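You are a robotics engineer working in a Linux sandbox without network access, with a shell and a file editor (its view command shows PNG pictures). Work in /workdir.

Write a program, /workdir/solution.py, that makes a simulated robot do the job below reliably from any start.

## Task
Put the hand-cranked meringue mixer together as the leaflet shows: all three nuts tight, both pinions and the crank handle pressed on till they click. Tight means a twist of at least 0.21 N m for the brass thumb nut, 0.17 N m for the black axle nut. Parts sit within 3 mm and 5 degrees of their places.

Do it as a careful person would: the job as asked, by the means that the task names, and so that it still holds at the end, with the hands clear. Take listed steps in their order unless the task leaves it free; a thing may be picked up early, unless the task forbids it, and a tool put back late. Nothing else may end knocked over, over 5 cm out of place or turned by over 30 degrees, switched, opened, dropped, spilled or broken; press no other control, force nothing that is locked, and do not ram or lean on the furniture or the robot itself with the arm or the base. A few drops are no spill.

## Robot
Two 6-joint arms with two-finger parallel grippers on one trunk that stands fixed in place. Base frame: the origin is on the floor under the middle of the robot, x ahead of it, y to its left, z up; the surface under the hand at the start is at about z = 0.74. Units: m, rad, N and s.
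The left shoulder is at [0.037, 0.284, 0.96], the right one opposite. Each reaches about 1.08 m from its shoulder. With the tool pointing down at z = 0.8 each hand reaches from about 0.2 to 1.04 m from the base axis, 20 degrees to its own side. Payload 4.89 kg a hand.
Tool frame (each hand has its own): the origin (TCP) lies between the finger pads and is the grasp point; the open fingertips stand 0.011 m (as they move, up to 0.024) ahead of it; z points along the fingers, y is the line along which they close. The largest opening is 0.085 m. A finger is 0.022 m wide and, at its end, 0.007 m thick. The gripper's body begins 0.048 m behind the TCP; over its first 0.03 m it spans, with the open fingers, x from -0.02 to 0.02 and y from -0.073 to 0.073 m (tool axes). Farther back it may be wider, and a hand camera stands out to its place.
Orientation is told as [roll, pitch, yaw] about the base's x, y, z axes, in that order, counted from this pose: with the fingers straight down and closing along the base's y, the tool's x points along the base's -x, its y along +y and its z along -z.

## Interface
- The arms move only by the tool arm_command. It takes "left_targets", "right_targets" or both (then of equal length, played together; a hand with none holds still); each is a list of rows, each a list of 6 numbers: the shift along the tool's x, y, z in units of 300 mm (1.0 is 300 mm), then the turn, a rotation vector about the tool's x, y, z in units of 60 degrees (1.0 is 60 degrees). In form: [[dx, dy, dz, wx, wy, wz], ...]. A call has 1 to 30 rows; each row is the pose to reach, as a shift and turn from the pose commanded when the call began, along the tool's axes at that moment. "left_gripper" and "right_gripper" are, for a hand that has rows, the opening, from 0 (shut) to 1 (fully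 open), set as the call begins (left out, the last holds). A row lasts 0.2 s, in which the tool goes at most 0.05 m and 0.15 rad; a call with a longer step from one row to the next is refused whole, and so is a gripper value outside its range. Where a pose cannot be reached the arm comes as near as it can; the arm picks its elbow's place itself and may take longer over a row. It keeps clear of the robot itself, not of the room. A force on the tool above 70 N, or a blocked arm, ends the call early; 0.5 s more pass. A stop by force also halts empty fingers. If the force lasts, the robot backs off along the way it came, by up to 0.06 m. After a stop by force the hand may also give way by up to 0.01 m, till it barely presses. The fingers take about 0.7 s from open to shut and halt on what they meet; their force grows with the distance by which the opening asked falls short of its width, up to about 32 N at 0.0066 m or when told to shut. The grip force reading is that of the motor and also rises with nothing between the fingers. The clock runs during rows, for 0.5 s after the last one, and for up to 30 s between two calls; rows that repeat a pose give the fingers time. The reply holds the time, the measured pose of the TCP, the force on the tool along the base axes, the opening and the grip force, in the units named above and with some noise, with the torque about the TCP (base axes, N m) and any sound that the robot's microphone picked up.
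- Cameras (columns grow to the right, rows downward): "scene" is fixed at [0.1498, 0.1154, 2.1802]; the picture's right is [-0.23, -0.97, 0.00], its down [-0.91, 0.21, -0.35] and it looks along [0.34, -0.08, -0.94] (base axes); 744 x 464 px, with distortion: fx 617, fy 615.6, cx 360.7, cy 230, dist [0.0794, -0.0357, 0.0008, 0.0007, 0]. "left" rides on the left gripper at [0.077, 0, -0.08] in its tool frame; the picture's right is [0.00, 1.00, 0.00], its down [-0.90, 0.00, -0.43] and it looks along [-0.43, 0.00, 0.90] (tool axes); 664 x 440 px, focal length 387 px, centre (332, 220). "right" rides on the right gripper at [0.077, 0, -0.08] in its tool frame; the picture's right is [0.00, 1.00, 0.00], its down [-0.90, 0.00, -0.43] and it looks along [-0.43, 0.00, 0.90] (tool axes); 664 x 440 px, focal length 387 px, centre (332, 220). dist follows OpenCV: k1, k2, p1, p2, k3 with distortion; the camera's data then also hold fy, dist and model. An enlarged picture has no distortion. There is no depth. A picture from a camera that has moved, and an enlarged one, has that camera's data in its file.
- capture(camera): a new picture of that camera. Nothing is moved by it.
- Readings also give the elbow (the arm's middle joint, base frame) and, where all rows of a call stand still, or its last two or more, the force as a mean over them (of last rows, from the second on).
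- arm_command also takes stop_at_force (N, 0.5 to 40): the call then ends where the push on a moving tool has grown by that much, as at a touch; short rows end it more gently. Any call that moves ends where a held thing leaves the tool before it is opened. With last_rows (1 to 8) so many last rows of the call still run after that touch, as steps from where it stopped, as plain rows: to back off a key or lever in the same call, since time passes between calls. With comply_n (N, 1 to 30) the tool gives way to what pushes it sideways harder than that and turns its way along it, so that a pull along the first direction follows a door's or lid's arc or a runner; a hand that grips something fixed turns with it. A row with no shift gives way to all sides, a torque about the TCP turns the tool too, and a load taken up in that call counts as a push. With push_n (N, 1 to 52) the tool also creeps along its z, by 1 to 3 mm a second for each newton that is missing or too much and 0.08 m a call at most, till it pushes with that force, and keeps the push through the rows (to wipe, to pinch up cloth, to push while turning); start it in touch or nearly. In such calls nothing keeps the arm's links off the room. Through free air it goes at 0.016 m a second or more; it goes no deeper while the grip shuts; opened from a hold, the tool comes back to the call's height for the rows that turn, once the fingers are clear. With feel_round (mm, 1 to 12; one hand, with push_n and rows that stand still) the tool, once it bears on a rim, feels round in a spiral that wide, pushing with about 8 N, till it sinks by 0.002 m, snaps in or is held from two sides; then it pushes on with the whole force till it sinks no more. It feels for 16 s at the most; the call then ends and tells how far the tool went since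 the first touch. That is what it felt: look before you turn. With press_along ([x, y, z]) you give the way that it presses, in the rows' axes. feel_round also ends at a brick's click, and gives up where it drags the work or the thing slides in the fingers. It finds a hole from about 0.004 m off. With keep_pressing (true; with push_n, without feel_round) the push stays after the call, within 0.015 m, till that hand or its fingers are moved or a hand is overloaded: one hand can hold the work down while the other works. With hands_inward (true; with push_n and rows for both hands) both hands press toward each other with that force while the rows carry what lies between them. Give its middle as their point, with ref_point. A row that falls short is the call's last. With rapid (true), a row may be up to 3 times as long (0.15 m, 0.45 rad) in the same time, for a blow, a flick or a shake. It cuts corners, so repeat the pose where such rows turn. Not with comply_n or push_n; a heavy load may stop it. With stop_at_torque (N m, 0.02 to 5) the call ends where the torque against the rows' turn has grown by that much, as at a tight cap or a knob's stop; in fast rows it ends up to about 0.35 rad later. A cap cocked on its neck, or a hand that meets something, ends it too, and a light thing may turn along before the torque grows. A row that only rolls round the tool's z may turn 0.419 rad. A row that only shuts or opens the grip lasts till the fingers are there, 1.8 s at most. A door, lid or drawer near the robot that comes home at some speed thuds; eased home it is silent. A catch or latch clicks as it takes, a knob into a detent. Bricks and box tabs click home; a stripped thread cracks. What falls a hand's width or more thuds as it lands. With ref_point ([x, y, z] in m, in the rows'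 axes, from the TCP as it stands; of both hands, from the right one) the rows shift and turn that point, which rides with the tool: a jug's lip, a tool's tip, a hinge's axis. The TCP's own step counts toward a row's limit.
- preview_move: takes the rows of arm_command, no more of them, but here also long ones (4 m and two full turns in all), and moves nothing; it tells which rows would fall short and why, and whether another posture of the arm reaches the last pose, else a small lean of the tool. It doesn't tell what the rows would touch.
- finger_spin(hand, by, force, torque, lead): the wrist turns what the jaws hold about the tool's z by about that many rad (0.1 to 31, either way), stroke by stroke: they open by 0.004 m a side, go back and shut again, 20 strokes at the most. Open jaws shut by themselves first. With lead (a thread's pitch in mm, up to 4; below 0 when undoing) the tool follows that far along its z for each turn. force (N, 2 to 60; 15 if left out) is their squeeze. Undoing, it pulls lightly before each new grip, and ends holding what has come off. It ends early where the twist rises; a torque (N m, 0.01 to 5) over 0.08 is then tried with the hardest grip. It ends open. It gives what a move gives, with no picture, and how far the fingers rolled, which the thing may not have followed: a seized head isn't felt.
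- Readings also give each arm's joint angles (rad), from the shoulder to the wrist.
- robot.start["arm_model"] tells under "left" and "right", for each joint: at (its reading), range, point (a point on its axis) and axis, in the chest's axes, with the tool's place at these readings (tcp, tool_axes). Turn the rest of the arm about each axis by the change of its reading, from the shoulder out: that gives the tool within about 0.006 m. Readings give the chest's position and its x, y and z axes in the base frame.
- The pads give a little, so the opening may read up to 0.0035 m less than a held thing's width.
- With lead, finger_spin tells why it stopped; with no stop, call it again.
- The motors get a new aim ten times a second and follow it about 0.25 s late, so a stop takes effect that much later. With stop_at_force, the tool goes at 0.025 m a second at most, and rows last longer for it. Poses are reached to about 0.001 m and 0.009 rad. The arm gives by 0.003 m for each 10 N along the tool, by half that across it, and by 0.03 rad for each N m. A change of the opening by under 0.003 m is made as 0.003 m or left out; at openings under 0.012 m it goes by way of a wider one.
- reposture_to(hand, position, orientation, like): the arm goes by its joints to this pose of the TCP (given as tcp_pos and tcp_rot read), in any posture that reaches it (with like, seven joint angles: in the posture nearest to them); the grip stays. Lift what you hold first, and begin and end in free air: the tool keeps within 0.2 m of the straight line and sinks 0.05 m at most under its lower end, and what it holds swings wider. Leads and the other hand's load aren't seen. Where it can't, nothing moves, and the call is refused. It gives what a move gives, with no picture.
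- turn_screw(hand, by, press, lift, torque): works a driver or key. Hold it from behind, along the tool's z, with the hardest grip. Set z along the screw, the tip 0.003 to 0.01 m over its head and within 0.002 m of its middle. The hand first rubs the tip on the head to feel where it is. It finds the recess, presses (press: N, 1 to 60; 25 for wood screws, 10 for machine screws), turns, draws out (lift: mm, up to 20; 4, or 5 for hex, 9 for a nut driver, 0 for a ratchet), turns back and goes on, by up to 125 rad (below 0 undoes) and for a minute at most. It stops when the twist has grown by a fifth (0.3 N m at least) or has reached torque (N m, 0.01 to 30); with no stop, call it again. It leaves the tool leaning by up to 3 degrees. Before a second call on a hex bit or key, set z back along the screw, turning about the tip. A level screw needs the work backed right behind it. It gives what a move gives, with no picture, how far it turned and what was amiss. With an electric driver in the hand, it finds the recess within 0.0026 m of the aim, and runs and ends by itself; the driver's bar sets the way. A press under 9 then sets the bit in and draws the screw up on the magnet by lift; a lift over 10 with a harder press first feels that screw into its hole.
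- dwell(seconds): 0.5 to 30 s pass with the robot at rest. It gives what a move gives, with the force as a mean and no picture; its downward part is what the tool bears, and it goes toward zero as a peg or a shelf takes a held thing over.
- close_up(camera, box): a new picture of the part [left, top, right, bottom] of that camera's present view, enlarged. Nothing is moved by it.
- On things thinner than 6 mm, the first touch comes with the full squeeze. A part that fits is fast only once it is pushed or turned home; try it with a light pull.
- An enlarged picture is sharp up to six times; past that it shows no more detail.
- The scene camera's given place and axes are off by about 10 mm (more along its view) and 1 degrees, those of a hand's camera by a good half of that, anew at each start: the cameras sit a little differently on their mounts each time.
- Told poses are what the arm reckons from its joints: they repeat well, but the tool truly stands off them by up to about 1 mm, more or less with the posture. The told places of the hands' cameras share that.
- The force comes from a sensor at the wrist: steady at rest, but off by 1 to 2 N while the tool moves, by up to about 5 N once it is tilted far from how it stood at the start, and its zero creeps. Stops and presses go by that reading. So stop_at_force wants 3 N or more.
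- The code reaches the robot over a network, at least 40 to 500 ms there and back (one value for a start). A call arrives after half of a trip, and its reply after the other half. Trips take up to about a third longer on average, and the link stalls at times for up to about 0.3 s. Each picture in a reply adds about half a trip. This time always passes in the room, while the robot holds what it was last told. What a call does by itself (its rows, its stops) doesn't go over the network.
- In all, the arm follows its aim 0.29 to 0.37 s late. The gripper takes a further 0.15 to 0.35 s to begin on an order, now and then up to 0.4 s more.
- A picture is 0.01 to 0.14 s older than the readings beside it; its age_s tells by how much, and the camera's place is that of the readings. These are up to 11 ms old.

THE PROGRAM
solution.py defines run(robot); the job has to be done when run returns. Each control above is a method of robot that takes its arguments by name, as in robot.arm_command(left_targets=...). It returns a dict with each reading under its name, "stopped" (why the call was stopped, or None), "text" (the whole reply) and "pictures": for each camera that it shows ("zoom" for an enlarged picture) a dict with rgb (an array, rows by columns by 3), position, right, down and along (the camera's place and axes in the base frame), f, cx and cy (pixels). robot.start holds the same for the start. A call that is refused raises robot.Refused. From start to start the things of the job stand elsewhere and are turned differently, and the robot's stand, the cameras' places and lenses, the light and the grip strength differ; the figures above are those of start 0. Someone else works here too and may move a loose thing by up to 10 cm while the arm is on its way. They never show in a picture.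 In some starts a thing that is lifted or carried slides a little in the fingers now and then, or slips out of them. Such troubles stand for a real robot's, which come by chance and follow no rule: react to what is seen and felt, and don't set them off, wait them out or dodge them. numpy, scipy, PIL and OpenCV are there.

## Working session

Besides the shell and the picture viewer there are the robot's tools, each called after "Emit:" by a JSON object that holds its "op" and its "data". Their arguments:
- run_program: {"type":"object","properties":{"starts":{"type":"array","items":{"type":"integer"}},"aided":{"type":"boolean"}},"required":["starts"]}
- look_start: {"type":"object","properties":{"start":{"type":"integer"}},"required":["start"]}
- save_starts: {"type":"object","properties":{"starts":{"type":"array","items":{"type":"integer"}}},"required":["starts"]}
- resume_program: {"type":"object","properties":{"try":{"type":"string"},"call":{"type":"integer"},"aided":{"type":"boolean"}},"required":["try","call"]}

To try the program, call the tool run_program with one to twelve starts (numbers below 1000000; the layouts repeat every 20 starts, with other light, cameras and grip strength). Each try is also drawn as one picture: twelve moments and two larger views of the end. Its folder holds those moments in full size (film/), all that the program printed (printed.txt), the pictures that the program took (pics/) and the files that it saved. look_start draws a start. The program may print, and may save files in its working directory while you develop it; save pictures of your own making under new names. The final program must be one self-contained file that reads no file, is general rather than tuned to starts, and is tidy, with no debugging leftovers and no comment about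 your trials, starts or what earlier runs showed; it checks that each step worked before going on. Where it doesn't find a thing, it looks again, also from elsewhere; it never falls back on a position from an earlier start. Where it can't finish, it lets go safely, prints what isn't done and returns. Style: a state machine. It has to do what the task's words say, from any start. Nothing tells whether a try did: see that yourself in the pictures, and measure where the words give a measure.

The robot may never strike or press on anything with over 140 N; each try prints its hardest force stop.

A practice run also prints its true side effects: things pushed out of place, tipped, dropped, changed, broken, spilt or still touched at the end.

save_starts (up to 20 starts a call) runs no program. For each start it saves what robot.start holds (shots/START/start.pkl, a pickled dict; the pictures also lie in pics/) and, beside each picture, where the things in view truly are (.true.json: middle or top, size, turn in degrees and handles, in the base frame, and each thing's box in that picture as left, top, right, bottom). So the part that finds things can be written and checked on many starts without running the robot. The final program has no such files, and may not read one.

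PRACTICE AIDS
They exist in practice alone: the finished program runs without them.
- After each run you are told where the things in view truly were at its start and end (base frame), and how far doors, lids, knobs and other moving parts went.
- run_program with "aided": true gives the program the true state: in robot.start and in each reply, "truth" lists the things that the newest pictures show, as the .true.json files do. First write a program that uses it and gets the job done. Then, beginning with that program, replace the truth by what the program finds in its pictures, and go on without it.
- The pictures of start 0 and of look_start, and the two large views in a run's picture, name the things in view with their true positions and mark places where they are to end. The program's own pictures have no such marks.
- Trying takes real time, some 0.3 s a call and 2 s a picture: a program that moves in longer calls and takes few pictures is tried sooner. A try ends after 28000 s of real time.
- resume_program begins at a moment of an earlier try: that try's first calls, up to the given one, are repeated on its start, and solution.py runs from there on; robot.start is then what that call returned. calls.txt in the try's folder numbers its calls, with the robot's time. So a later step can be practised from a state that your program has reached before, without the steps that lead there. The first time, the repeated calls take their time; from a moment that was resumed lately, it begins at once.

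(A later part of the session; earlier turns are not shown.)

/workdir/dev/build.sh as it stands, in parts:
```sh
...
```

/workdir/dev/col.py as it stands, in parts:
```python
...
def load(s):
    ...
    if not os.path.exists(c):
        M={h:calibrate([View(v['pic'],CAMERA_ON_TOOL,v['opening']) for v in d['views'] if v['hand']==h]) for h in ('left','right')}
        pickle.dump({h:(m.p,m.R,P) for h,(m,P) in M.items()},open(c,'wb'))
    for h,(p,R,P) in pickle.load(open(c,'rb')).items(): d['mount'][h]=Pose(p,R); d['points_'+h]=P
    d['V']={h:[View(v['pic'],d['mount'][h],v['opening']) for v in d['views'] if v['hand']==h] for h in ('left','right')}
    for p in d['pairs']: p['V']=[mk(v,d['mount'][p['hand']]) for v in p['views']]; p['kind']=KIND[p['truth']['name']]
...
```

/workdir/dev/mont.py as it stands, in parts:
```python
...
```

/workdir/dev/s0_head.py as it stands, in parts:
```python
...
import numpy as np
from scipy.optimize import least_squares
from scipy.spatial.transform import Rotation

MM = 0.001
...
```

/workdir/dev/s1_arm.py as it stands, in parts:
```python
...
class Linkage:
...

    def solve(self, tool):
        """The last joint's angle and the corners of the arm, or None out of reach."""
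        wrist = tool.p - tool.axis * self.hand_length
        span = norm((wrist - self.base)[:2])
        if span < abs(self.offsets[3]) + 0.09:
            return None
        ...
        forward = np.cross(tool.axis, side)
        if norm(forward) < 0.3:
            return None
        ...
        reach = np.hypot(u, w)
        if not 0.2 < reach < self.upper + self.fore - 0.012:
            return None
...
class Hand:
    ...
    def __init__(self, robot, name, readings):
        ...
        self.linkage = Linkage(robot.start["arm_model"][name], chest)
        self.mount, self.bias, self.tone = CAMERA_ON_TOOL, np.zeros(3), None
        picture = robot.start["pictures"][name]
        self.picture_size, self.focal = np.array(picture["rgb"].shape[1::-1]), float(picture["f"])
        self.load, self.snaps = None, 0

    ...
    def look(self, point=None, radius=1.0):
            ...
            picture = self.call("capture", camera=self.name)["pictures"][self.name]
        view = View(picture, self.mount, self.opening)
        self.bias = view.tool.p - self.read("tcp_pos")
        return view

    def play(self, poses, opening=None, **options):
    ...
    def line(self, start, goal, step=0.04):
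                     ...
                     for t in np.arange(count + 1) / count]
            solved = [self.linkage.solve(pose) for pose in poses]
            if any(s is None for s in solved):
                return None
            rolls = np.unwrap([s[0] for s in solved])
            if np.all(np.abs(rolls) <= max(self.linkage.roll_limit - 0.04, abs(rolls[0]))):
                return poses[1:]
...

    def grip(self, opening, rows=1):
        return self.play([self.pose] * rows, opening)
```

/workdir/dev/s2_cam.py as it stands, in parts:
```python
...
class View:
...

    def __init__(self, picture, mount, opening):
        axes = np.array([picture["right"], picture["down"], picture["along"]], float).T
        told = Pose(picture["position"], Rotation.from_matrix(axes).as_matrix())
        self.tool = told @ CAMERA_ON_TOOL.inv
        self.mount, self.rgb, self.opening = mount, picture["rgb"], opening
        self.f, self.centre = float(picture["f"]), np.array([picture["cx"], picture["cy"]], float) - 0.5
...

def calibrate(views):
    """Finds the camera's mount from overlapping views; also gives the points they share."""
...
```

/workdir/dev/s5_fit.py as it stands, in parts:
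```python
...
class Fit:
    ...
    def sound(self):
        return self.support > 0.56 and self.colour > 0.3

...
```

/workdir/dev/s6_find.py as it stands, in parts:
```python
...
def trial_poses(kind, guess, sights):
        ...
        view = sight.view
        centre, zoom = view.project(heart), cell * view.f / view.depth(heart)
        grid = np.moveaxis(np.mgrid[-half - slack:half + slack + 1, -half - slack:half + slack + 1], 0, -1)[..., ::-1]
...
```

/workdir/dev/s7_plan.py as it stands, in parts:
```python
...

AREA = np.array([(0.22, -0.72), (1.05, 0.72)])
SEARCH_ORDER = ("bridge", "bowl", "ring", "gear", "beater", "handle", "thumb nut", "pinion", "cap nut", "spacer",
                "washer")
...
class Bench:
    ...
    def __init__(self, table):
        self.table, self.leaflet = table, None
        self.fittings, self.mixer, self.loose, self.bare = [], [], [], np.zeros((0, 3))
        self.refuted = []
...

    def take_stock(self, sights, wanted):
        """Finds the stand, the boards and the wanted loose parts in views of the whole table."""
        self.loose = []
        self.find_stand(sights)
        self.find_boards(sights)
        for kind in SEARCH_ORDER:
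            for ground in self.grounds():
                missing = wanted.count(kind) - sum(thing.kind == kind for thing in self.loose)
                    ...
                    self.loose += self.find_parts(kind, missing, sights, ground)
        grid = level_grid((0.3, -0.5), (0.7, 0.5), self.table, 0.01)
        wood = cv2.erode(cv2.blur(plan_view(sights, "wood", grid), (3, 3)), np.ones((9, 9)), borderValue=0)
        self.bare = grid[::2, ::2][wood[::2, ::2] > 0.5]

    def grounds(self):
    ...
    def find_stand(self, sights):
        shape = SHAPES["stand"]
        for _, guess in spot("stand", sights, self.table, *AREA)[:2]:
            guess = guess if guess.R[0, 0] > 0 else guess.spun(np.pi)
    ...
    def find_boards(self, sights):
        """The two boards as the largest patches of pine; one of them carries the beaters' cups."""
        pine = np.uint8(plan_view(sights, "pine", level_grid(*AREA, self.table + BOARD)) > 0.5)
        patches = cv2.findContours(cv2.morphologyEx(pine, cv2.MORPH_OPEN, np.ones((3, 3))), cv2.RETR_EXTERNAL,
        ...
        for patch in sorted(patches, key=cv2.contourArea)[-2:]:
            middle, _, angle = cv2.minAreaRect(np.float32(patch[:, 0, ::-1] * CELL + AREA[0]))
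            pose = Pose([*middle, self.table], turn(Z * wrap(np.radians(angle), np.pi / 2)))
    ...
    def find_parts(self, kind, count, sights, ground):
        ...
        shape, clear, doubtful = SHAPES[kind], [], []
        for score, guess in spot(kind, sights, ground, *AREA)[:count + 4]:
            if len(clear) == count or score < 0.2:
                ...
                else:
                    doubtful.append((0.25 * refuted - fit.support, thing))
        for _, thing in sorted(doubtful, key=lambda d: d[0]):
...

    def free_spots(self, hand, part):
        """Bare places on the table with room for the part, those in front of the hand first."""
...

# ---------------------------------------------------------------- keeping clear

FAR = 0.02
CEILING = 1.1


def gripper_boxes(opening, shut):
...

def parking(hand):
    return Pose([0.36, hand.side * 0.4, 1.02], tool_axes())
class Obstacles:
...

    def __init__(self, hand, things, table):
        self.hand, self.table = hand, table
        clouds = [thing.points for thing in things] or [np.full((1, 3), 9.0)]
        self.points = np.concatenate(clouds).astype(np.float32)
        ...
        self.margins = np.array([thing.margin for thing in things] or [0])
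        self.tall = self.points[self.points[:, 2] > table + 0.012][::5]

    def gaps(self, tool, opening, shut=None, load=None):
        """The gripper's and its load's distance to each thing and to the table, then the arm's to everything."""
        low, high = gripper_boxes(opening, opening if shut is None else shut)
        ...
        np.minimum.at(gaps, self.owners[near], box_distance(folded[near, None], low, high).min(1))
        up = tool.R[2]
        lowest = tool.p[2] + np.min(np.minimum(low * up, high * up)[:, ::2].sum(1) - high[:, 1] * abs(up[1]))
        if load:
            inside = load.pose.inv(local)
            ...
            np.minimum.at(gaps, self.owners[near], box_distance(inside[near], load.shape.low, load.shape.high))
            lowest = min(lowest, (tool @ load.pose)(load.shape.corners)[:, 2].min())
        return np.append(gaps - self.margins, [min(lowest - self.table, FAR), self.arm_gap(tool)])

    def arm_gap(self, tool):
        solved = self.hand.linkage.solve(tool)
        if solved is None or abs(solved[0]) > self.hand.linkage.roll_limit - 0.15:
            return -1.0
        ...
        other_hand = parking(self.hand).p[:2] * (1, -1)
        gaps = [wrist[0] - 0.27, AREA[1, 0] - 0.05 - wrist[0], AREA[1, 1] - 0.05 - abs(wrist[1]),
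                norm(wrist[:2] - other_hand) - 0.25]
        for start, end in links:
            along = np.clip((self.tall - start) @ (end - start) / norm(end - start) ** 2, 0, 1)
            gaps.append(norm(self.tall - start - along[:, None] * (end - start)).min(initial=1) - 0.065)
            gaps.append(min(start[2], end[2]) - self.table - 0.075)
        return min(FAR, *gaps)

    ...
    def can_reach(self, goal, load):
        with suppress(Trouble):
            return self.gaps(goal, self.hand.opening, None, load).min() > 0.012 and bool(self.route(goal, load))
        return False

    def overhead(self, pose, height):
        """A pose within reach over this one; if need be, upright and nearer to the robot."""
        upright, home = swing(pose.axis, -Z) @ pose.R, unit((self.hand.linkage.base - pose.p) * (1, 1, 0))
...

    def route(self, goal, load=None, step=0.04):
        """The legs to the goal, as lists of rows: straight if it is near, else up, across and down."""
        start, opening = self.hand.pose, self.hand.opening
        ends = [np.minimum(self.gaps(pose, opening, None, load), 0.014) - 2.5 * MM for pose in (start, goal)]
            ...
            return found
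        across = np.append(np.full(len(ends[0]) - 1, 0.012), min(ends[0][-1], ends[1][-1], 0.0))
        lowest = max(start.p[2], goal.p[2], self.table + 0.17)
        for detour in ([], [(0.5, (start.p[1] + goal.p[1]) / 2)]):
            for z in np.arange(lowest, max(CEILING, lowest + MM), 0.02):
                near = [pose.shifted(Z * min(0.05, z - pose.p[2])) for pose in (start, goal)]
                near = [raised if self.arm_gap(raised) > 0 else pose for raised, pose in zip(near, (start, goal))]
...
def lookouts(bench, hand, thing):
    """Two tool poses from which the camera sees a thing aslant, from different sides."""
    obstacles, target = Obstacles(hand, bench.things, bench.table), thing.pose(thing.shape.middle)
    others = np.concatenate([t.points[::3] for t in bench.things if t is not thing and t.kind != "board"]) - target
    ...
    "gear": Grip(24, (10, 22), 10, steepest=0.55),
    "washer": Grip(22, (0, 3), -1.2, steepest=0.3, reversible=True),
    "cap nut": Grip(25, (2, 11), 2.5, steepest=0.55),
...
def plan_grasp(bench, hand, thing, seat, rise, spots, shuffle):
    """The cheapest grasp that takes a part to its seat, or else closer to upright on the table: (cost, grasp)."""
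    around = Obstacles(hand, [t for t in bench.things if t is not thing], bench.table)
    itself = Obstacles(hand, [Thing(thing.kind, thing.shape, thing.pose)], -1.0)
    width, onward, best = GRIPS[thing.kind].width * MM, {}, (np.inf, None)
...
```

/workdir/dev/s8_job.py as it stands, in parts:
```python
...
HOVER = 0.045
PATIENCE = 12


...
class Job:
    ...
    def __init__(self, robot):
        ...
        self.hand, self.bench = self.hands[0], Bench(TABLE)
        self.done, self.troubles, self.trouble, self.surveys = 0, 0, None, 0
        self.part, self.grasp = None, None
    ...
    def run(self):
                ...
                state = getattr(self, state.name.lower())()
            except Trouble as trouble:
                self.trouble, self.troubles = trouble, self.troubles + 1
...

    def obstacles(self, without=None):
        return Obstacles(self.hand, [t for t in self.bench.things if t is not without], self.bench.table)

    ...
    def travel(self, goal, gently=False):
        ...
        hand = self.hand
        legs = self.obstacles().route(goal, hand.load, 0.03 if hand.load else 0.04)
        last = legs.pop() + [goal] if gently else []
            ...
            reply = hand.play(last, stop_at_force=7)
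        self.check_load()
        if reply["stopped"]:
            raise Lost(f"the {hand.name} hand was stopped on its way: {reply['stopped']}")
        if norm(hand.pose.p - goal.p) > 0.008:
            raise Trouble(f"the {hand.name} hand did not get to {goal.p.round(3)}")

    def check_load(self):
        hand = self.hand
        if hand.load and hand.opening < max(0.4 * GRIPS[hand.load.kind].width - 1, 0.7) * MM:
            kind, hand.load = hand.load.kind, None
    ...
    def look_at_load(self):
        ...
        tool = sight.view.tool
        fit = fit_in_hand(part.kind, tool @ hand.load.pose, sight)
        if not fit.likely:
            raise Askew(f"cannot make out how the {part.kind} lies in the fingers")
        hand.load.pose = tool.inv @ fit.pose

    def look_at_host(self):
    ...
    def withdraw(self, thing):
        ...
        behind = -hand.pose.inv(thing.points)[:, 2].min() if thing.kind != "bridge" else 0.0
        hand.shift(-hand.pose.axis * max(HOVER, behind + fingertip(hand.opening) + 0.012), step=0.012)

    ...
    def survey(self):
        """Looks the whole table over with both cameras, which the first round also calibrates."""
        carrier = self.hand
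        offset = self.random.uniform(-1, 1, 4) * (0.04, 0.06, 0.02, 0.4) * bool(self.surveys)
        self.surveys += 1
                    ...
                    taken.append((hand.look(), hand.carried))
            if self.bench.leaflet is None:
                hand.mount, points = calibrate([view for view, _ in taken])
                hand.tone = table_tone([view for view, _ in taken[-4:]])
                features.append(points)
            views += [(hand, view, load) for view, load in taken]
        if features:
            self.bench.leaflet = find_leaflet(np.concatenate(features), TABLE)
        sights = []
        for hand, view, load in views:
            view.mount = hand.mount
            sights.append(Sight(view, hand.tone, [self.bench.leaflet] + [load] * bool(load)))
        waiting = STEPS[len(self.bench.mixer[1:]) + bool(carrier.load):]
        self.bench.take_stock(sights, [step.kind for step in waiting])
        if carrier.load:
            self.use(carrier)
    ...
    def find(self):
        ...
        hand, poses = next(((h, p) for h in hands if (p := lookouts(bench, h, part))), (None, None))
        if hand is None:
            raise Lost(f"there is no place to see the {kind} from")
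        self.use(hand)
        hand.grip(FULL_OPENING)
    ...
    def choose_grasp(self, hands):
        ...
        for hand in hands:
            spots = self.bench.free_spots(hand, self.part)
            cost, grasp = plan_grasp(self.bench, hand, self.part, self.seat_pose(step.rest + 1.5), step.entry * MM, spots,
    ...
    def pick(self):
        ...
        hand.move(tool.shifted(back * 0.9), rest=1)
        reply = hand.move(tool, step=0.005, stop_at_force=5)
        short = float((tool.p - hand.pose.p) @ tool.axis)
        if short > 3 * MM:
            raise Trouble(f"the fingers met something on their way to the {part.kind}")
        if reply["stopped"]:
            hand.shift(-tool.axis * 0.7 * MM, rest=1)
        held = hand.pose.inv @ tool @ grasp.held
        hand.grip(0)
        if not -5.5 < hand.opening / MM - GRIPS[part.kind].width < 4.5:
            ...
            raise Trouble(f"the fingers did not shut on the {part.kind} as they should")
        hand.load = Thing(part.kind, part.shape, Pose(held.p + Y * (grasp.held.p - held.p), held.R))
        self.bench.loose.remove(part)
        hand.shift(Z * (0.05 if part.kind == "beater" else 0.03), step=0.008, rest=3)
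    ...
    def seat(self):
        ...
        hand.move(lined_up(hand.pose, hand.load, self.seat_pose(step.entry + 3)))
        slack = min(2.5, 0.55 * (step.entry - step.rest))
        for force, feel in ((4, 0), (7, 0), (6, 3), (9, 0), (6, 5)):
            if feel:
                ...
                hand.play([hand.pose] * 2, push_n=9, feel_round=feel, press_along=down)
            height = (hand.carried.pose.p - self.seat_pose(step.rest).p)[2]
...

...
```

```bash
cd /workdir/dev; mkdir -p old1; cp s[0-9]_*.py old1/; cat > a.py <<'E'
import re
def sub(f,a,b,n=1):
    s=open(f).read(); assert s.count(a)>=1,(f,a[:60]); assert n==0 or s.count(a)==n,(f,a[:60],s.count(a)); open(f,'w').write(s.replace(a,b))
f='s0_head.py'
sub(f,"from scipy.optimize import least_squares\n","from scipy import ndimage, sparse\nfrom scipy.optimize import least_squares\nfrom scipy.sparse.csgraph import dijkstra\n")
f='s1_arm.py'
sub(f,'''    def solve(self, tool):
        """The last joint's angle and the corners of the arm, or None out of reach."""''','''    def solve(self, tool, slack=0.0):
        """The last joint's angle and the corners of the arm, or None with less reach to spare than the slack."""''')
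sub(f,"if span < abs(self.offsets[3]) + 0.09:","if span < abs(self.offsets[3]) + 0.09 + slack:")
sub(f,"if norm(forward) < 0.3:","if norm(forward) < 0.3 + 2 * slack:")
sub(f,"if not 0.2 < reach < self.upper + self.fore - 0.012:","if not 0.2 + slack < reach < self.upper + self.fore - 0.008 - slack:")
sub(f,"self.mount, self.bias, self.tone = CAMERA_ON_TOOL, np.zeros(3), None","self.told_mount, self.mount, self.bias, self.tone = CAMERA_ON_TOOL, CAMERA_ON_TOOL, np.zeros(3), None")
sub(f,"self.load, self.snaps = None, 0","self.load, self.taken, self.snaps = None, None, 0")
sub(f,'''        view = View(picture, self.mount, self.opening)
        self.bias = view.tool.p - self.read("tcp_pos")
        return view
''','''        view = View(picture, self.told_mount, self.mount, self.opening)
        self.bias = view.bias = view.tool.p - self.read("tcp_pos")
        return view

    def calibrate(self, views):
        """Learns where on the tool the camera is told to be, and where it is; gives the points the views share."""
        rows = [np.hstack([np.eye(3), view.tool.R]) for view in views] + [np.diag([0.3] * 3 + [0.1] * 3)]
        biases = np.concatenate([view.bias for view in views] + [np.zeros(6)])
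        offset = np.linalg.lstsq(np.vstack(rows), biases, rcond=None)[0][3:]
        self.told_mount, self.bias = CAMERA_ON_TOOL.shifted(offset), self.bias - self.pose.R @ offset
        for view in views:
            view.tool = view.tool @ Pose(-offset)
        self.mount, points = find_mount(views)
        for view in views:
            view.mount = self.mount
        self.tone = table_tone(views[-4:])
        return points
''')
sub(f,'''            solved = [self.linkage.solve(pose) for pose in poses]
            if any(s is None for s in solved):
                return None
            rolls = np.unwrap([s[0] for s in solved])
''','''            solved = [self.linkage.solve(pose, 0.0 if k else -0.007) for k, pose in enumerate(poses)]
            if any(s is None for s in solved):
                return None
            rolls = np.unwrap([s[0] for s in solved])
''')
sub(f,'''    def grip(self, opening, rows=1):
        return self.play([self.pose] * rows, opening)
''','''    def retreat(self, distance, ways):
        """Moves off along the first of the ways that is within reach, or else up and towards the shoulder."""
        home = unit((self.linkage.base - self.pose.p) * (1, 1, 0))
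        for way in (*ways, Z + 0.4 * home, Z - 0.4 * home):
            if self.line(self.pose, self.pose.shifted(way * distance)):
                return self.shift(way * distance, step=0.012)
        raise Trouble(f"the {self.name} hand cannot draw back")

    def grip(self, opening):
        return self.play([self.pose], opening)
''')
f='s2_cam.py'
sub(f,"def __init__(self, picture, mount, opening):","def __init__(self, picture, told_mount, mount, opening):")
sub(f,"self.tool = told @ CAMERA_ON_TOOL.inv\n","self.tool, self.bias = told @ told_mount.inv, np.zeros(3)\n")
sub(f,"def calibrate(views):","def find_mount(views):")
f='s5_fit.py'
sub(f,"return self.support > 0.56 and self.colour > 0.3","return self.support > 0.8 or (self.support > 0.56 and self.colour > 0.3)")
f='s6_find.py'
sub(f,"centre, zoom = view.project(heart), cell * view.f / view.depth(heart)","centre, zoom = view.project(heart), cell * view.f / max(view.depth(heart), 0.05)")

f='s7_plan.py'
sub(f,"AREA = np.array([(0.22, -0.72), (1.05, 0.72)])\n","")
sub(f,'''        self.table, self.leaflet = table, None
''','''        self.table, self.leaflet, self.area = table, None, np.array([(0.2, -0.85), (1.12, 0.85)])
''')
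sub(f,'''    def take_stock(self, sights, wanted):
        """Finds the stand, the boards and the wanted loose parts in views of the whole table."""
        self.loose = []
        self.find_stand(sights)
''','''    def find_edges(self, sights):
        """How far the table top reaches; there may be walls beyond."""
        grid = level_grid(*self.area, self.table, 0.005)
        wood = cv2.morphologyEx(np.uint8(plan_view(sights, "wood", grid) > 0.6), cv2.MORPH_OPEN, np.ones((9, 9)))
        if not wood.any():
            raise Lost("the table is not to be seen")
        seen = grid[wood > 0, :2]
        self.area = np.array([(self.area[0, 0], seen[:, 1].min()), seen.max(0)])

    def take_stock(self, sights, wanted, seat):
        """Finds the stand, the boards and the wanted loose parts; one may also be on its seat, at that height."""
        self.loose = []
        self.find_stand(sights)
''')
sub(f,"for ground in self.grounds():","for ground in self.grounds() + [seat] * (kind in wanted[:1]):")
sub(f,'''        grid = level_grid((0.3, -0.5), (0.7, 0.5), self.table, 0.01)
        wood = cv2.erode(cv2.blur(plan_view(sights, "wood", grid), (3, 3)), np.ones((9, 9)), borderValue=0)
        self.bare = grid[::2, ::2][wood[::2, ::2] > 0.5]
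''','''        grid = level_grid((0.32, -0.56), (0.8, 0.56), self.table, 0.01)
        wood = cv2.erode(cv2.blur(plan_view(sights, "wood", grid), (3, 3)), np.ones((9, 9)), borderValue=0)
        tops = [t.pose(level_grid((-0.1, -0.1), (0.11, 0.11), BOARD, 0.02)) for t in self.fittings if t.kind == "board"]
        self.bare = np.concatenate([grid[::2, ::2][wood[::2, ::2] > 0.5], *(top.reshape(-1, 3) for top in tops)])
''')
sub(f,'spot("stand", sights, self.table, *AREA)','spot("stand", sights, self.table, *self.area)')
sub(f,'level_grid(*AREA, self.table + BOARD)','level_grid(*self.area, self.table + BOARD)')
sub(f,'* CELL + AREA[0]))','* CELL + self.area[0]))')
sub(f,"spot(kind, sights, ground, *AREA)[:count + 4]","spot(kind, sights, ground, self.area[0] + RIM, self.area[1] - RIM)[:count + 4]")
sub(f,"doubtful.append((0.25 * refuted - fit.support, thing))","doubtful.append((0.4 * refuted - fit.support - 0.5 * score, thing))")
sub(f,'SEARCH_ORDER = (','RIM = 0.035\nSEARCH_ORDER = (')
s=open(f).read(); a=s.index('    def free_spots'); b=s.index('# ---------------------------------------------------------------- keeping clear')
s=s[:a]+'''    def free_spots(self, hand, part, near):
        """Bare places with room for the part: roomy ones, close to a point and to the hand, come first."""
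        others = np.concatenate([t.points[::7, :2] for t in self.things if t is not part and t.kind != "board"])
        rooms = np.array([norm(others - place[:2]).min() for place in self.bare]) - part.shape.paint_reach
        costs = (norm(self.bare[:, :2] - near[:2]) + 0.7 * norm(self.bare[:, :2] - (0.55, 0.25 * hand.side))
                 - 2 * np.minimum(rooms, 0.12))
        spots = []
        for k in np.argsort(costs):
            if rooms[k] > 0.04 and all(norm(self.bare[k] - other) > 0.07 for other in spots):
                spots.append(self.bare[k])
        return spots[:6]


'''+s[b:]; open(f,'w').write(s)
sub(f,'''    def __init__(self, hand, things, table):
        self.hand, self.table = hand, table
''','''    def __init__(self, hand, bench, things):
        self.hand, self.table = hand, bench.table
        self.bowls = [thing.pose.p for thing in things if thing.kind == "bowl"]
        self.inward = np.array([Z, -X, Y, -Y])
        self.bounds = np.array([bench.table, -bench.area[1, 0] + 0.01, bench.area[0, 1] + 0.01, -bench.area[1, 1] + 0.01])
''')
sub(f,"self.tall = self.points[self.points[:, 2] > table + 0.012][::5]","self.tall = self.points[self.points[:, 2] > self.table + 0.012][::5]")
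sub(f,'''to each thing and to the table, then the arm's to everything."""''','''to each thing and to table and walls, then the arm's to all."""''')
sub(f,'''        up = tool.R[2]
        lowest = tool.p[2] + np.min(np.minimum(low * up, high * up)[:, ::2].sum(1) - high[:, 1] * abs(up[1]))
''','''        ways = (self.inward @ tool.R)[:, None]
        extents = np.minimum(low * ways, high * ways)[..., ::2].sum(2) - high[:, 1] * np.abs(ways[..., 1])
        inmost = self.inward @ tool.p + extents.min(1)
''')
sub(f,'''            lowest = min(lowest, (tool @ load.pose)(load.shape.corners)[:, 2].min())
        return np.append(gaps - self.margins, [min(lowest - self.table, FAR), self.arm_gap(tool)])
''','''            inmost = np.minimum(inmost, ((tool @ load.pose)(load.shape.corners) @ self.inward.T).min(0))
        return np.append(gaps - self.margins, [min(*(inmost - self.bounds), FAR), self.arm_gap(tool)])
''')
sub(f,"solved = self.hand.linkage.solve(tool)\n        if solved is None or abs","solved = self.hand.linkage.solve(tool, 0.02)\n        if solved is None or abs")
sub(f,'''        gaps = [wrist[0] - 0.27, AREA[1, 0] - 0.05 - wrist[0], AREA[1, 1] - 0.05 - abs(wrist[1]),
                norm(wrist[:2] - other_hand) - 0.25]
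''','''        gaps = [wrist[0] - 0.27, norm(wrist[:2] - other_hand) - 0.25]
''')
sub(f,'''            gaps.append(min(start[2], end[2]) - self.table - 0.075)
''','''            gaps.append((np.array([start, end]) @ self.inward.T - self.bounds - (0.075, 0.055, 0.055, 0.055)).min())
''')
sub(f,'''    def route(self, goal, load=None, step=0.04):
        """The legs to the goal, as lists of rows: straight if it is near, else up, across and down."""
''','''    def floor(self, corner, size, turns, load):
        """For each cell of a map, the lowest height at which the tool and its load clear all, turned in these ways."""
        ground = np.full(size, self.table)
        cells = np.round((self.points[:, :2] - corner) / MAP).astype(int)
        inside = np.all((cells >= 0) & (cells < size), 1)
        np.maximum.at(ground, tuple(cells[inside].T), self.points[inside, 2])
        body = np.concatenate([np.mgrid[tuple(slice(a, b, 9j) for a, b in zip(*box))].reshape(3, -1).T * (1, s, 1)
                               for box in zip(*gripper_boxes(*[self.hand.opening] * 2)) for s in (1, -1)] + [load.points])
        body = np.concatenate([body @ R.T for R in turns])
        half = int(np.abs(body[:, :2]).max() / MAP) + 1
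        hang = np.full((2 * half + 1,) * 2, -1.0)
        np.maximum.at(hang, tuple(half - np.round(body[:, :2] / MAP).astype(int).T), -body[:, 2])
        return ndimage.grey_dilation(ndimage.grey_dilation(ground, 5), structure=hang, mode="nearest")

    def low_way(self, start, goal, load):
        """Corners of a way on which a load would not fall far, nor into the bowl; None if there is none."""
        turning = self.hand.line(start, Pose(start.p, goal.R)) or self.hand.line(Pose(goal.p, start.R), goal)
        if turning is None:
            return None
        turns = [start.R] + [pose.R for pose in turning]
        corner = np.minimum(start.p, goal.p)[:2] - 0.3
        size = tuple(np.ceil((np.abs(goal.p - start.p)[:2] + 0.6) / MAP).astype(int))
        floor = self.floor(corner, size, turns[::2] + [goal.R], load).ravel()
        places = corner + MAP * np.indices(size).reshape(2, -1).T
        risk = 1 + (floor - floor.min()) / 0.05 + 9 * (places[:, 0] < 0.38)
        for bowl in self.bowls:
            risk += 8 * (norm(places + (goal.R @ load.heart - bowl)[:2]) < 0.07)
        first, last = (np.argmin(norm(places - pose.p[:2])) for pose in (start, goal))
        path = cheapest_path(risk.reshape(size), 2 * floor / MAP, first, last)
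        way = ndimage.uniform_filter1d(places[path], 3, axis=0, mode="nearest")
        way[0], way[-1] = start.p[:2], goal.p[:2]
        heights = ndimage.maximum_filter1d(floor[path], 3) + 0.018
        heights[[0, -1]] = np.maximum(heights[[0, -1]], (start.p[2], goal.p[2]))
        heights = np.minimum(np.maximum.accumulate(heights), np.maximum.accumulate(heights[::-1])[::-1])
        blend = Slerp(np.linspace(0, 1, len(turns)), Rotation.from_matrix(turns))
        corners = []
        for k in (*range(0, len(way) - 1, 2), len(way) - 1):
            height = heights[max(k - 2, 0):k + 3].max()
            corners.append(Pose([*way[k], height], blend(k / max(len(way) - 1, 1)).as_matrix()))
        return corners

    def route(self, goal, load=None, step=0.04):
        """The legs to the goal, as lists of rows: straight if it is near, a load low down, else up, across and down."""
''')
sub(f,'''        across = np.append(np.full(len(ends[0]) - 1, 0.012), min(ends[0][-1], ends[1][-1], 0.0))
''','''        across = np.append(np.full(len(ends[0]) - 1, 0.012), min(ends[0][-1], ends[1][-1], 0.0))
        if load and norm((goal.p - start.p)[:2]) > 0.03 and (way := self.low_way(start, goal, load)):
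            if found := legs([start, *way, goal], [ends[0], *[np.minimum(across, 0.008)] * (len(way) - 1), ends[1]]):
                return [found[0], [row for leg in found[1:-1] for row in leg[:-1]], found[-1]]
''')
sub(f,'''def parking(hand):''','''def cheapest_path(risk, levels, first, last):
    """The cells from first to last across a map, where each step costs by its length and risk and by its climb."""
    cells = np.arange(risk.size).reshape(risk.shape)
    pairs = [(cells[:-1], cells[1:], 1), (cells[:, :-1], cells[:, 1:], 1),
             (cells[:-1, :-1], cells[1:, 1:], 1.4), (cells[:-1, 1:], cells[1:, :-1], 1.4)]
    a, b, lengths = np.concatenate([[p.ravel(), q.ravel(), np.full(p.size, length)] for p, q, length in pairs], 1)
    a, b = a.astype(int), b.astype(int)
    costs = lengths * (risk.flat[a] + risk.flat[b]) / 2 + np.abs(levels[a] - levels[b])
    before = dijkstra(sparse.csr_matrix((costs, (a, b)), (risk.size,) * 2), False, last, True)[1]
    path = [first]
    while path[-1] != last:
        path.append(before[path[-1]])
    return path


def parking(hand):''')
sub(f,"CEILING = 1.1\n","CEILING = 1.1\nMAP = 0.01\n")
sub('s0_head.py',"import Rotation\n","import Rotation, Slerp\n")
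sub(f,"Obstacles(hand, bench.things, bench.table)","Obstacles(hand, bench, bench.things)")
sub(f,"Obstacles(hand, [t for t in bench.things if t is not thing], bench.table)","Obstacles(hand, bench, [t for t in bench.things if t is not thing])")
sub(f,"Obstacles(hand, [Thing(thing.kind, thing.shape, thing.pose)], -1.0)","Obstacles(hand, Bench(0.0), [Thing(thing.kind, thing.shape, thing.pose)])")
sub(f,'"washer": Grip(22, (0, 3), -1.2,','"washer": Grip(22, (0, 3), -2.5,')

f='s8_job.py'
sub(f,"Obstacles(self.hand, [t for t in self.bench.things if t is not without], self.bench.table)","Obstacles(self.hand, self.bench, [t for t in self.bench.things if t is not without])")
sub(f,"0.03 if hand.load else 0.04)","0.022 if hand.load else 0.04)")
sub(f,'''        fit = fit_in_hand(part.kind, tool @ hand.load.pose, sight)
        if not fit.likely:
            raise Askew(f"cannot make out how the {part.kind} lies in the fingers")
        hand.load.pose = tool.inv @ fit.pose
''','''        fit = fit_in_hand(part.kind, tool @ hand.taken, sight)
        if not fit.likely and fit.support < 0.56:
            raise Askew(f"cannot make out how the {part.kind} lies in the fingers")
        hand.load.pose = tool.inv @ fit.pose
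        if norm(hand.load.heart - hand.taken(part.shape.heart)) > 3 * MM or hand.load.pose.axis @ hand.taken.axis < 0.997:
            hand.taken = hand.load.pose
''')
sub(f,"        hand.shift(-hand.pose.axis * max(HOVER, behind + fingertip(hand.opening) + 0.012), step=0.012)","        hand.retreat(max(HOVER, behind + fingertip(hand.opening) + 0.012), (-hand.pose.axis, Z))")
sub(f,'''            if self.bench.leaflet is None:
                hand.mount, points = calibrate([view for view, _ in taken])
                hand.tone = table_tone([view for view, _ in taken[-4:]])
                features.append(points)
            views += [(hand, view, load) for view, load in taken]
        if features:
            self.bench.leaflet = find_leaflet(np.concatenate(features), TABLE)
        sights = []
        for hand, view, load in views:
            view.mount = hand.mount
            sights.append(Sight(view, hand.tone, [self.bench.leaflet] + [load] * bool(load)))
        waiting = STEPS[len(self.bench.mixer[1:]) + bool(carrier.load):]
        self.bench.take_stock(sights, [step.kind for step in waiting])
''','''            if bench.leaflet is None:
                hand.told_mount = CAMERA_ON_TOOL
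                features.append(hand.calibrate([view for view, _ in taken]))
            views += [(hand, view, load) for view, load in taken]
        if features:
            bench.leaflet = find_leaflet(np.concatenate(features), TABLE)
        sights = [Sight(view, hand.tone, [bench.leaflet] + [load] * bool(load)) for hand, view, load in views]
        if features:
            bench.find_edges(sights)
        waiting = STEPS[len(bench.mixer[1:]) + bool(carrier.load):]
        seat = self.seat_pose(self.step.rest).p[2] if bench.mixer else bench.table
        bench.take_stock(sights, [step.kind for step in waiting], seat)
''')
sub(f,"                hand.told_mount = CAMERA_ON_TOOL\n","")
sub('s1_arm.py',"self.told_mount, self.bias = CAMERA_ON_TOOL.shifted(offset),","self.told_mount, self.bias = self.told_mount.shifted(offset),")
sub(f,"        carrier = self.hand\n        offset","        bench, carrier = self.bench, self.hand\n        offset")
sub(f,'''        if hand is None:
            raise Lost(f"there is no place''','''        if hand is None:
            bench.refuted.append((kind, part.heart))
            raise Lost(f"there is no place''')
sub(f,"spots = self.bench.free_spots(hand, self.part)","spots = self.bench.free_spots(hand, self.part, self.part.heart)")
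sub(f,'''        reply = hand.move(tool, step=0.005, stop_at_force=5)
        short = float((tool.p - hand.pose.p) @ tool.axis)
        if short > 3 * MM:
            raise Trouble(f"the fingers met something on their way to the {part.kind}")
        if reply["stopped"]:
            hand.shift(-tool.axis * 0.7 * MM, rest=1)
''','''        reply = hand.move(tool, step=0.005, stop_at_force=5)
        if not reply["stopped"] and part.kind == "washer" and self.obstacles(part).gaps(tool, 0.022).min() < 2 * MM:
            reply = hand.shift(tool.axis * 4 * MM, step=0.001, stop_at_force=4)
        if (tool.p - hand.pose.p) @ tool.axis > 3 * MM:
            raise Trouble(f"the fingers met something on their way to the {part.kind}")
        if reply["stopped"]:
            hand.shift(-tool.axis * 0.8 * MM, rest=1)
''')
sub(f,'''        hand.load = Thing(part.kind, part.shape, Pose(held.p + Y * (grasp.held.p - held.p), held.R))
''','''        hand.taken = Pose(held.p + Y * (grasp.held.p - held.p), held.R)
        hand.load = Thing(part.kind, part.shape, hand.taken)
''')
sub(f,'''        slack = min(2.5, 0.55 * (step.entry - step.rest))
''','''        slack = min(4.5 if step.kind == "washer" else 2.5, 0.55 * (step.entry - step.rest))
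''')
sub(f,'''            self.check_load()
            height = (hand.carried.pose.p - self.seat_pose(step.rest).p)[2]
            if height < slack * MM:
                self.let_go()
                return State.CHECK
        raise Trouble(f"the {step.kind} sticks {height / MM:.0f} mm above its seat")
''','''            self.check_load()
            if force == 7 and self.height() > slack * MM:
                with suppress(Askew):
                    self.look_at_load()
            if self.height() < slack * MM:
                self.let_go()
                return State.CHECK
        raise Trouble(f"the {step.kind} sticks {self.height() / MM:.0f} mm above its seat")
''')
sub(f,'''            height = (hand.carried.pose.p - self.seat_pose(step.rest).p)[2]
            hand.shift(-Z * (height + 3 * MM), step=0.003, stop_at_force=force)
''','''            hand.shift(-Z * (self.height() + 4 * MM), step=0.003, stop_at_force=force)
''')
sub(f,'''    def obstacles(self, without=None):''','''    def height(self):
        """How far the part in the fingers is above the place where it comes to rest."""
        return (self.hand.carried.pose.p - self.seat_pose(self.step.rest).p)[2]

    def obstacles(self, without=None):''')
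sub(f,'''        """Stands the part on a bare place of the table, to take it anew."""
        hand = self.hand
        spots = self.bench.free_spots(hand, hand.load)
        tool = onto_table(self.obstacles(), hand.load, spots)[1]
''','''        """Stands the part on a bare place, to take it anew."""
        hand = self.hand
        spots = self.bench.free_spots(hand, hand.load, hand.carried.heart)
        tool = onto_table(self.obstacles(), hand.load, spots)[1]
''')
sub(f,'''        self.travel(tool.shifted(Z * 0.03), gently=True)
        if not isinstance''','''        ground = (tool @ hand.load.pose)(hand.load.shape.corners)[:, 2].min()
        self.travel(tool.shifted(Z * 0.025), gently=True)
        if not isinstance''')
sub(f,"hand.carried.heart, self.bench.table + 0.008), step=0.01)","hand.carried.heart, ground + 0.008), step=0.01)")
sub(f,'''            hand.shift(-hand.pose.axis * HOVER, step=0.01, rest=0)
''','''            hand.retreat(HOVER, (-hand.pose.axis, Z))
''')
sub(f,'''        top = max([t.points[:, 2].max() for t in self.bench.mixer], default=self.bench.table)
        lowest = hand.carried.points[:, 2].min() if hand.load else hand.pose.p[2] - 0.03
        if lowest < top + 0.02:
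            hand.shift(Z * (top + 0.02 - lowest), step=0.01)
''','''        near = [t for t in self.bench.mixer if norm((t.points - hand.pose.p)[:, :2]).min() < 0.08]
        top = max([t.points[:, 2].max() for t in near], default=self.bench.table + BOARD)
        lowest = hand.carried.points[:, 2].min() if hand.load else hand.pose.p[2] - 0.03
        if lowest < top + 0.015:
            hand.retreat(top + 0.02 - lowest, [Z])
''')
sub(f,'''        self.back_out()
        if isinstance(self.trouble, Lost) or not self.bench.mixer:
            return State.SURVEY
''','''        with suppress(Trouble):
            self.back_out()
        if isinstance(self.trouble, Lost) or not self.bench.mixer:
            self.searches += 1
            return State.SURVEY if self.searches <= SEARCHES else State.GIVE_UP
''')
sub(f,"self.done, self.troubles, self.trouble, self.surveys = 0, 0, None, 0","self.done, self.troubles, self.trouble, self.surveys, self.searches = 0, 0, None, 0, 0")
sub(f,"self.done, self.troubles, self.part = self.done + 1, 0, None","self.done, self.troubles, self.searches, self.part = self.done + 1, 0, 0, None")
sub(f,"PATIENCE = 12\n","PATIENCE, SEARCHES = 12, 6\n")
sub(f,"            except Trouble as trouble:","            except (Trouble, cv2.error, ValueError) as trouble:")
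f='trace.py'
sub(f,"hands=[(h.mount.p, h.mount.R, h.bias, h.tone) for h in J.hands])","hands=[(h.mount.p, h.mount.R, h.bias, h.tone) for h in J.hands], told=[h.told_mount.p for h in J.hands], area=B.area)")
sub(f,"        if hand.name == d['hand']: J.hand = hand\n","        if hand.name == d['hand']: J.hand = hand\n    for hand, p in zip(J.hands, d.get('told', [])): hand.told_mount = Pose(p, CAMERA_ON_TOOL.R)\n    B.area = d.get('area', B.area)\n")
sub(f,"        except Trouble as t:\n            print('  !!', type(t).__name__, t);","        except Exception as t:\n            print('  !!', type(t).__name__, t if isinstance(t, Trouble) else traceback.format_exc());")
sub(f,"print('    table', self.bench.table, 'stand',","print('    table', round(self.bench.table, 4), self.bench.area.round(2).tolist(), [_f(h.told_mount.p - CAMERA_ON_TOOL.p) for h in self.hands], 'stand',")
f='col.py'
sub(f,"calibrate([View(v['pic'],CAMERA_ON_TOOL,v['opening'])","find_mount([View(v['pic'],CAMERA_ON_TOOL,CAMERA_ON_TOOL,v['opening'])")
sub(f,"View(v['pic'],d['mount'][h],v['opening'])","View(v['pic'],CAMERA_ON_TOOL,d['mount'][h],v['opening'])")
sub('x_stock.py',"B.take_stock(d['S'],WANT); o=f'{s} {time.time()-t0:.0f}s table {B.table:.4f} bare {len(B.bare)}'","B.find_edges(d['S']); B.take_stock(d['S'],WANT,0.756); o=f'{s} {time.time()-t0:.0f}s table {B.table:.4f} bare {len(B.bare)} {B.area.round(2).tolist()}'")
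f='x_plan.py'
sub(f,"B.free_spots(h,h.load)","B.free_spots(h,h.load,h.carried.heart)")
sub(f,'''        try: J.obstacles().route(goal,J.hand.load); e=''
''','''        try:
            L=J.obstacles().route(goal,J.hand.load,0.022); e=''
            if J.hand.load:
                rows=sum(L,[]); WAYS.append(np.array([(r@J.hand.load.pose)(J.hand.load.shape.corners)[:,2].min() and [*(r@J.hand.load.pose)(J.hand.load.shape.heart)[:2],(r@J.hand.load.pose)(J.hand.load.shape.corners)[:,2].min()] for r in rows]))
                if len(L)!=3 and len(L)>1: e=f' HIGH({tag})'
''')
sub(f,"def one(s):\n","def one(s):\n    WAYS=[]\n")
sub(f,"    return out+","    pickle.dump((WAYS,P0),open(f'/tmp/ways{s}.pkl','wb'))\n    return out+")
sub(f,"    T0=time.time()\n","    T0=time.time(); P0=np.concatenate([t.points[::5] for t in B.things if t.kind!='board'])\n")
E
python3 a.py && cd .. && dev/build.sh && cd dev && time python3 x_stock.py
```

```text
20 32s table 0.7398 bare 518 [[0.2, -0.72], [1.03, 0.76]] | beater 7mm 12/0 | pinion 5mm 52/40
21 33s table 0.7394 bare 543 [[0.2, -0.78], [1.03, 0.67]] | cap nut 3mm 18/0
22 34s table 0.7396 bare 620 [[0.2, -0.78], [1.08, 0.62]]
23 25s table 0.7398 bare 437 [[0.2, -0.76], [0.99, 0.72]] | washer 2mm 162/0
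24 29s table 0.7395 bare 489 [[0.2, -0.76], [0.99, 0.72]]
25 29s table 0.7402 bare 531 [[0.2, -0.76], [1.03, 0.72]] | spacer 3mm 70/90
26 29s table 0.7403 bare 506 [[0.2, -0.66], [0.99, 0.76]]
27 27s table 0.7396 bare 513 [[0.2, -0.76], [1.03, 0.72]] | handle 842mm 104/84
29 30s table 0.7404 bare 541 [[0.2, -0.72], [1.04, 0.76]] | pinion 5mm 3/0 | cap nut 6mm 46/87
30 22s table 0.7393 bare 511 [[0.2, -0.78], [0.99, 0.62]] | cap nut 3mm 17/0 | handle 16mm 79/84
32 30s table 0.7392 bare 497 [[0.2, -0.76], [0.99, 0.72]] | beater 9mm 18/0
33 30s table 0.7407 bare 598 [[0.2, -0.78], [1.08, 0.68]] | thumb nut 4mm 24/0 | pinion 9mm 105/0 | cap nut 2mm 33/0
34 22s table 0.7409 bare 508 [[0.2, -0.76], [0.99, 0.72]] | cap nut 2mm 19/0
35 18s table 0.7386 bare 512 [[0.2, -0.78], [1.04, 0.68]]
36 23s table 0.7401 bare 545 [[0.2, -0.71], [1.03, 0.76]]
37 22s table 0.7391 bare 439 [[0.2, -0.66], [0.99, 0.79]] | bowl 5mm 2/0 | washer 3mm 20/0 | cap nut 2mm 24/0
real	3m51.402s
user	7m20.263s
sys	0m2.447s
```

```bash
cd /workdir/dev; cat > a.py <<'E'
from x_find import *
d=load(27); prep(d); S=d['S']; B=pickle.load(open('/tmp/bench27.pkl','rb'))[0]
print([t['centre'] for t in d['truth'] if t['name']=='crank handle'],[t.heart for t in B.loose if t.kind=='handle'])
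B.loose=[t for t in B.loose if t.kind!='handle']
kind='handle'; shape=SHAPES[kind]; ims=[]
for score,guess in spot(kind,S,0.7445,B.area[0]+RIM,B.area[1]-RIM)[:8]:
    tk=B.taken(guess(shape.heart),'brown',[])
    views=best_sights(S,guess(shape.paint[::10]),3)
    screens=B.screens([s.view.camera.p for s in views],guess(shape.heart),shape.paint_reach)
    fit=None if tk else recognise(kind,guess,views,screens,1)
    print(round(score,2),guess(shape.heart),tk,fit and (round(fit.support,2),round(fit.colour,2),fit.pose(shape.heart),fit.pose(shape.corners)[:,2].min()))
E
python3 a.py
```

```text
[[0.91, -0.379, 0.75]] [array([0.5381, 0.3748, 0.7797])]
0.63 [0.544  0.393  0.7744] False (0.72, 0.55, array([0.5475, 0.3827, 0.7651]), np.float64(0.7425957723182411))
0.57 [ 0.907  -0.378   0.7558] False (0.94, 0.67, array([ 0.9115, -0.3785,  0.7487]), np.float64(0.7383329534012647))
0.4 [0.544  0.345  0.7744] False (0.58, 0.66, array([0.5449, 0.3495, 0.79  ]), np.float64(0.7684799552846728))
0.18 [ 0.499  -0.345   0.7558] True None
0.17 [0.568  0.441  0.7744] False (0.74, 0.0, array([0.5676, 0.4256, 0.7812]), np.float64(0.7547409408349399))
```

```bash
cd /workdir/dev; cat > ed.py <<'E'
def sub(f,a,b,n=1):
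    s=open(f).read(); assert s.count(a)>=1,(f,a[:60]); assert n==0 or s.count(a)==n,(f,a[:60],s.count(a)); open(f,'w').write(s.replace(a,b))
def between(f,a,b,new):
    s=open(f).read(); i=s.index(a); j=s.index(b,i+1); open(f,'w').write(s[:i]+new+s[j:])
E
cat > a.py <<'E'
from ed import *
between('s7_plan.py','    def find_parts','    def neighbours','''    def find_parts(self, kind, count, sights, ground):
        """The count likeliest parts of a kind; places that a close look has refuted come last."""
        shape, found, colour = SHAPES[kind], [], COLOUR_OF[kind]
        for score, guess in spot(kind, sights, ground, self.area[0] + RIM, self.area[1] - RIM)[:count + 4]:
            if score < 0.2 or sum(worth > 0.75 + 0.5 * score for worth, _ in found) >= count:
                break
            if self.taken(guess(shape.heart), colour, [thing for _, thing in found]):
                continue
            views = best_sights(sights, guess(shape.paint[::10]), 3)
            screens = self.screens([s.view.camera.p for s in views], guess(shape.heart), shape.paint_reach)
            fit = recognise(kind, guess, views, screens, 1)
            if fit and fit.likely and fit.pose(shape.corners)[:, 2].min() > self.table - 7 * MM:
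                thing = Thing(kind, shape, fit.pose, 2.5 * MM)
                refuted = sum(k == kind and norm(place - thing.heart) < 0.015 for k, place in self.refuted)
                found.append((fit.support + 0.5 * score - 0.4 * refuted, thing))
        parts = []
        for _, thing in sorted(found, key=lambda f: -f[0]):
            if len(parts) < count and not self.taken(thing.heart, colour, parts):
                parts.append(thing)
        return parts

    def taken(self, point, colour, more):
        """Whether a known thing of a like colour is already there."""
        alike = {"brown": ("brown", "copper", "red")}.get(colour, (colour,))
        return any(norm(t.points - point).min() < 9 * MM or norm(t.heart - point) < 0.05 * (t.kind == "bowl")
                   for t in self.things + more if COLOUR_OF.get(t.kind) in alike)

''')
E
python3 a.py; cd ..; dev/build.sh; cd dev; time python3 x_stock.py | cut -d']' -f4- ; (timeout 2400 python3 x_plan.py > /tmp/plan.txt 2>&1 &)
```

```text
 | beater 7mm 12/0 | pinion 5mm 52/40
 | cap nut 3mm 18/0

 | washer 2mm 162/0

 | spacer 3mm 70/90


 | pinion 5mm 3/0 | cap nut 6mm 46/87
 | cap nut 3mm 17/0 | handle 16mm 79/84
 | beater 9mm 18/0
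 | thumb nut 4mm 24/0 | pinion 9mm 105/0 | cap nut 2mm 33/0
 | cap nut 2mm 19/0


 | bowl 5mm 2/0 | washer 3mm 20/0 | cap nut 2mm 24/0
real	3m53.959s
user	7m13.455s
sys	0m1.937s
```

```bash
cd /workdir; cat /tmp/plan.txt; pgrep -af x_plan; ls -la solution.py dev/lib.py
```

```text
20: | bowl HIGH(seat) | pinion r pitch 54 lean 2 gap 4.0 28s | cap nut r pitch 144 lean 35 gap 0.4 ->table r pitch 63 lean 27 gap 3.7 ->table 94s | handle r pitch 63 lean 20 gap 4.8 HIGH(seat) [171s]
21: | bowl HIGH(seat) | thumb nut r pitch 18 lean 28 gap 4.4 | cap nut r pitch 18 lean 0 gap 5.3 | handle r pitch 63 lean 22 gap 5.0 [53s]
22: | bowl HIGH(seat) | beater r pitch 63 lean 26 gap 12.0 | cap nut r pitch -18 lean 14 gap 1.4 | handle r pitch 54 lean 15 gap 6.8 [56s]
23: | bowl HIGH(seat) | cap nut r pitch -18 lean 17 gap 2.9 | handle r pitch 63 lean 20 gap 5.5 [55s]
24: | bowl HIGH(seat) | pinion 54s | handle r pitch 63 lean 25 gap 0.8 [115s]
25: | bowl HIGH(seat) | thumb nut r pitch 27 lean 25 gap 2.1 | spacer r pitch 36 lean 34 gap 1.7 123s | handle r pitch 72 lean 11 gap 6.2 ->table [216s]
26: | bowl HIGH(seat) | handle r pitch 63 lean 19 gap 5.0 [59s]
27: | bowl HIGH(seat) | thumb nut r pitch 63 lean 18 gap 1.7 ->table 69s | spacer r pitch 27 lean 26 gap 1.7 66s | cap nut r pitch 9 lean 27 gap 4.3 | handle r pitch 72 lean 14 gap 4.8 ->table [189s]
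29: | bowl HIGH(seat) | beater r pitch 63 lean 26 gap 11.1 | pinion r pitch 18 lean 25 gap 4.4 | cap nut r pitch 27 lean 21 gap 4.1 HIGH(seat) | handle r pitch 63 lean 19 gap 6.1 [56s]
30: | bowl HIGH(seat) | cap nut r pitch 18 lean 1 gap 0.3 | handle r pitch 54 lean 29 gap 9.0 [44s]
32: | bowl HIGH(seat) | thumb nut r pitch 9 lean 5 gap 1.6 | spacer r pitch 63 lean 29 gap 2.8 NOROUTE(seat) 87s | cap nut r pitch 36 lean 16 gap 1.3 ->table 26s | handle r pitch 63 lean 21 gap 0.4 [148s]
33: | bowl HIGH(seat) | thumb nut r pitch 18 lean 6 gap 2.5 28s | pinion NOGRASP tilt 75 | cap nut r pitch 27 lean 6 gap 1.3 | handle r pitch 63 lean 20 gap 3.0 [85s]
34: | bowl HIGH(seat) | cap nut r pitch 18 lean 1 gap 2.5 | handle r pitch 63 lean 8 gap 5.0 [37s]
35: | bowl HIGH(seat) | pinion r pitch 54 lean 33 gap 1.0 61s | cap nut r pitch 27 lean 17 gap 1.1 | handle r pitch 63 lean 22 gap 4.6 [119s]
36: | bowl HIGH(seat) | thumb nut r pitch 0 lean 9 gap 0.9 | beater r pitch 63 lean 21 gap 15.6 | cap nut r pitch 27 lean 8 gap 0.8 HIGH(seat) | handle r pitch 72 lean 10 gap 7.0 ->table HIGH(table) NOROUTE(look) [56s]
37: | bowl HIGH(seat) | pinion r pitch -99 lean 15 gap 5.7 ->table r pitch 63 lean 27 gap 3.0 93s | cap nut r pitch 27 lean 3 gap 1.2 | handle r pitch 63 lean 17 gap 6.6 [124s]
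-rw-r--r-- 1 agent agent 103567 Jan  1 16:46 dev/lib.py
-rw-r--r-- 1 agent agent 103567 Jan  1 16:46 solution.py
```

```bash
cd /workdir/dev; cat > a.py <<'E'
from col import *
ims=[]
for s in (23,26,30,34):
    W,P=pickle.load(open(f'/tmp/ways{s}.pkl','rb'))
    im=np.full((420,760,3),255,np.uint8); px=lambda p:(int((0.5-p[1])*700),int((0.93-p[0])*700))
    for p in P: cv2.circle(im,px(p),1,(190,190,190),-1)
    for w in W:
        for a,b in zip(w,w[1:]):
            c=cv2.applyColorMap(np.uint8([[np.clip((a[2]-.74)/.22*255,0,255)]]),cv2.COLORMAP_JET)[0,0].tolist()
            cv2.line(im,px(a),px(b),c,2)
    ims.append(im); print(s,[len(w) for w in W],[int((w[:,2].max()-.74)*1000) for w in W])
cv2.imwrite('/workdir/v/a.png',np.vstack([np.hstack(ims[:2]),np.hstack(ims[2:])]))
E
python3 a.py
```

```text
23 [30, 36, 31, 15, 39, 27, 29, 49, 20, 24, 39, 24, 39, 36] [144, 148, 143, 140, 140, 175, 169, 150, 172, 176, 175, 179, 181, 184]
26 [24, 34, 27, 15, 50, 33, 26, 41, 21, 22, 44, 20, 33, 37] [140, 149, 140, 141, 141, 169, 171, 151, 176, 177, 184, 178, 177, 187]
30 [33, 36, 25, 20, 35, 33, 33, 46, 25, 31, 40, 22, 29, 36] [138, 148, 147, 139, 139, 169, 168, 169, 169, 175, 175, 176, 179, 182]
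34 [25, 34, 32, 19, 41, 28, 29, 25, 25, 30, 43, 20, 33, 35] [140, 149, 146, 141, 141, 170, 163, 170, 161, 177, 177, 178, 181, 189]
```

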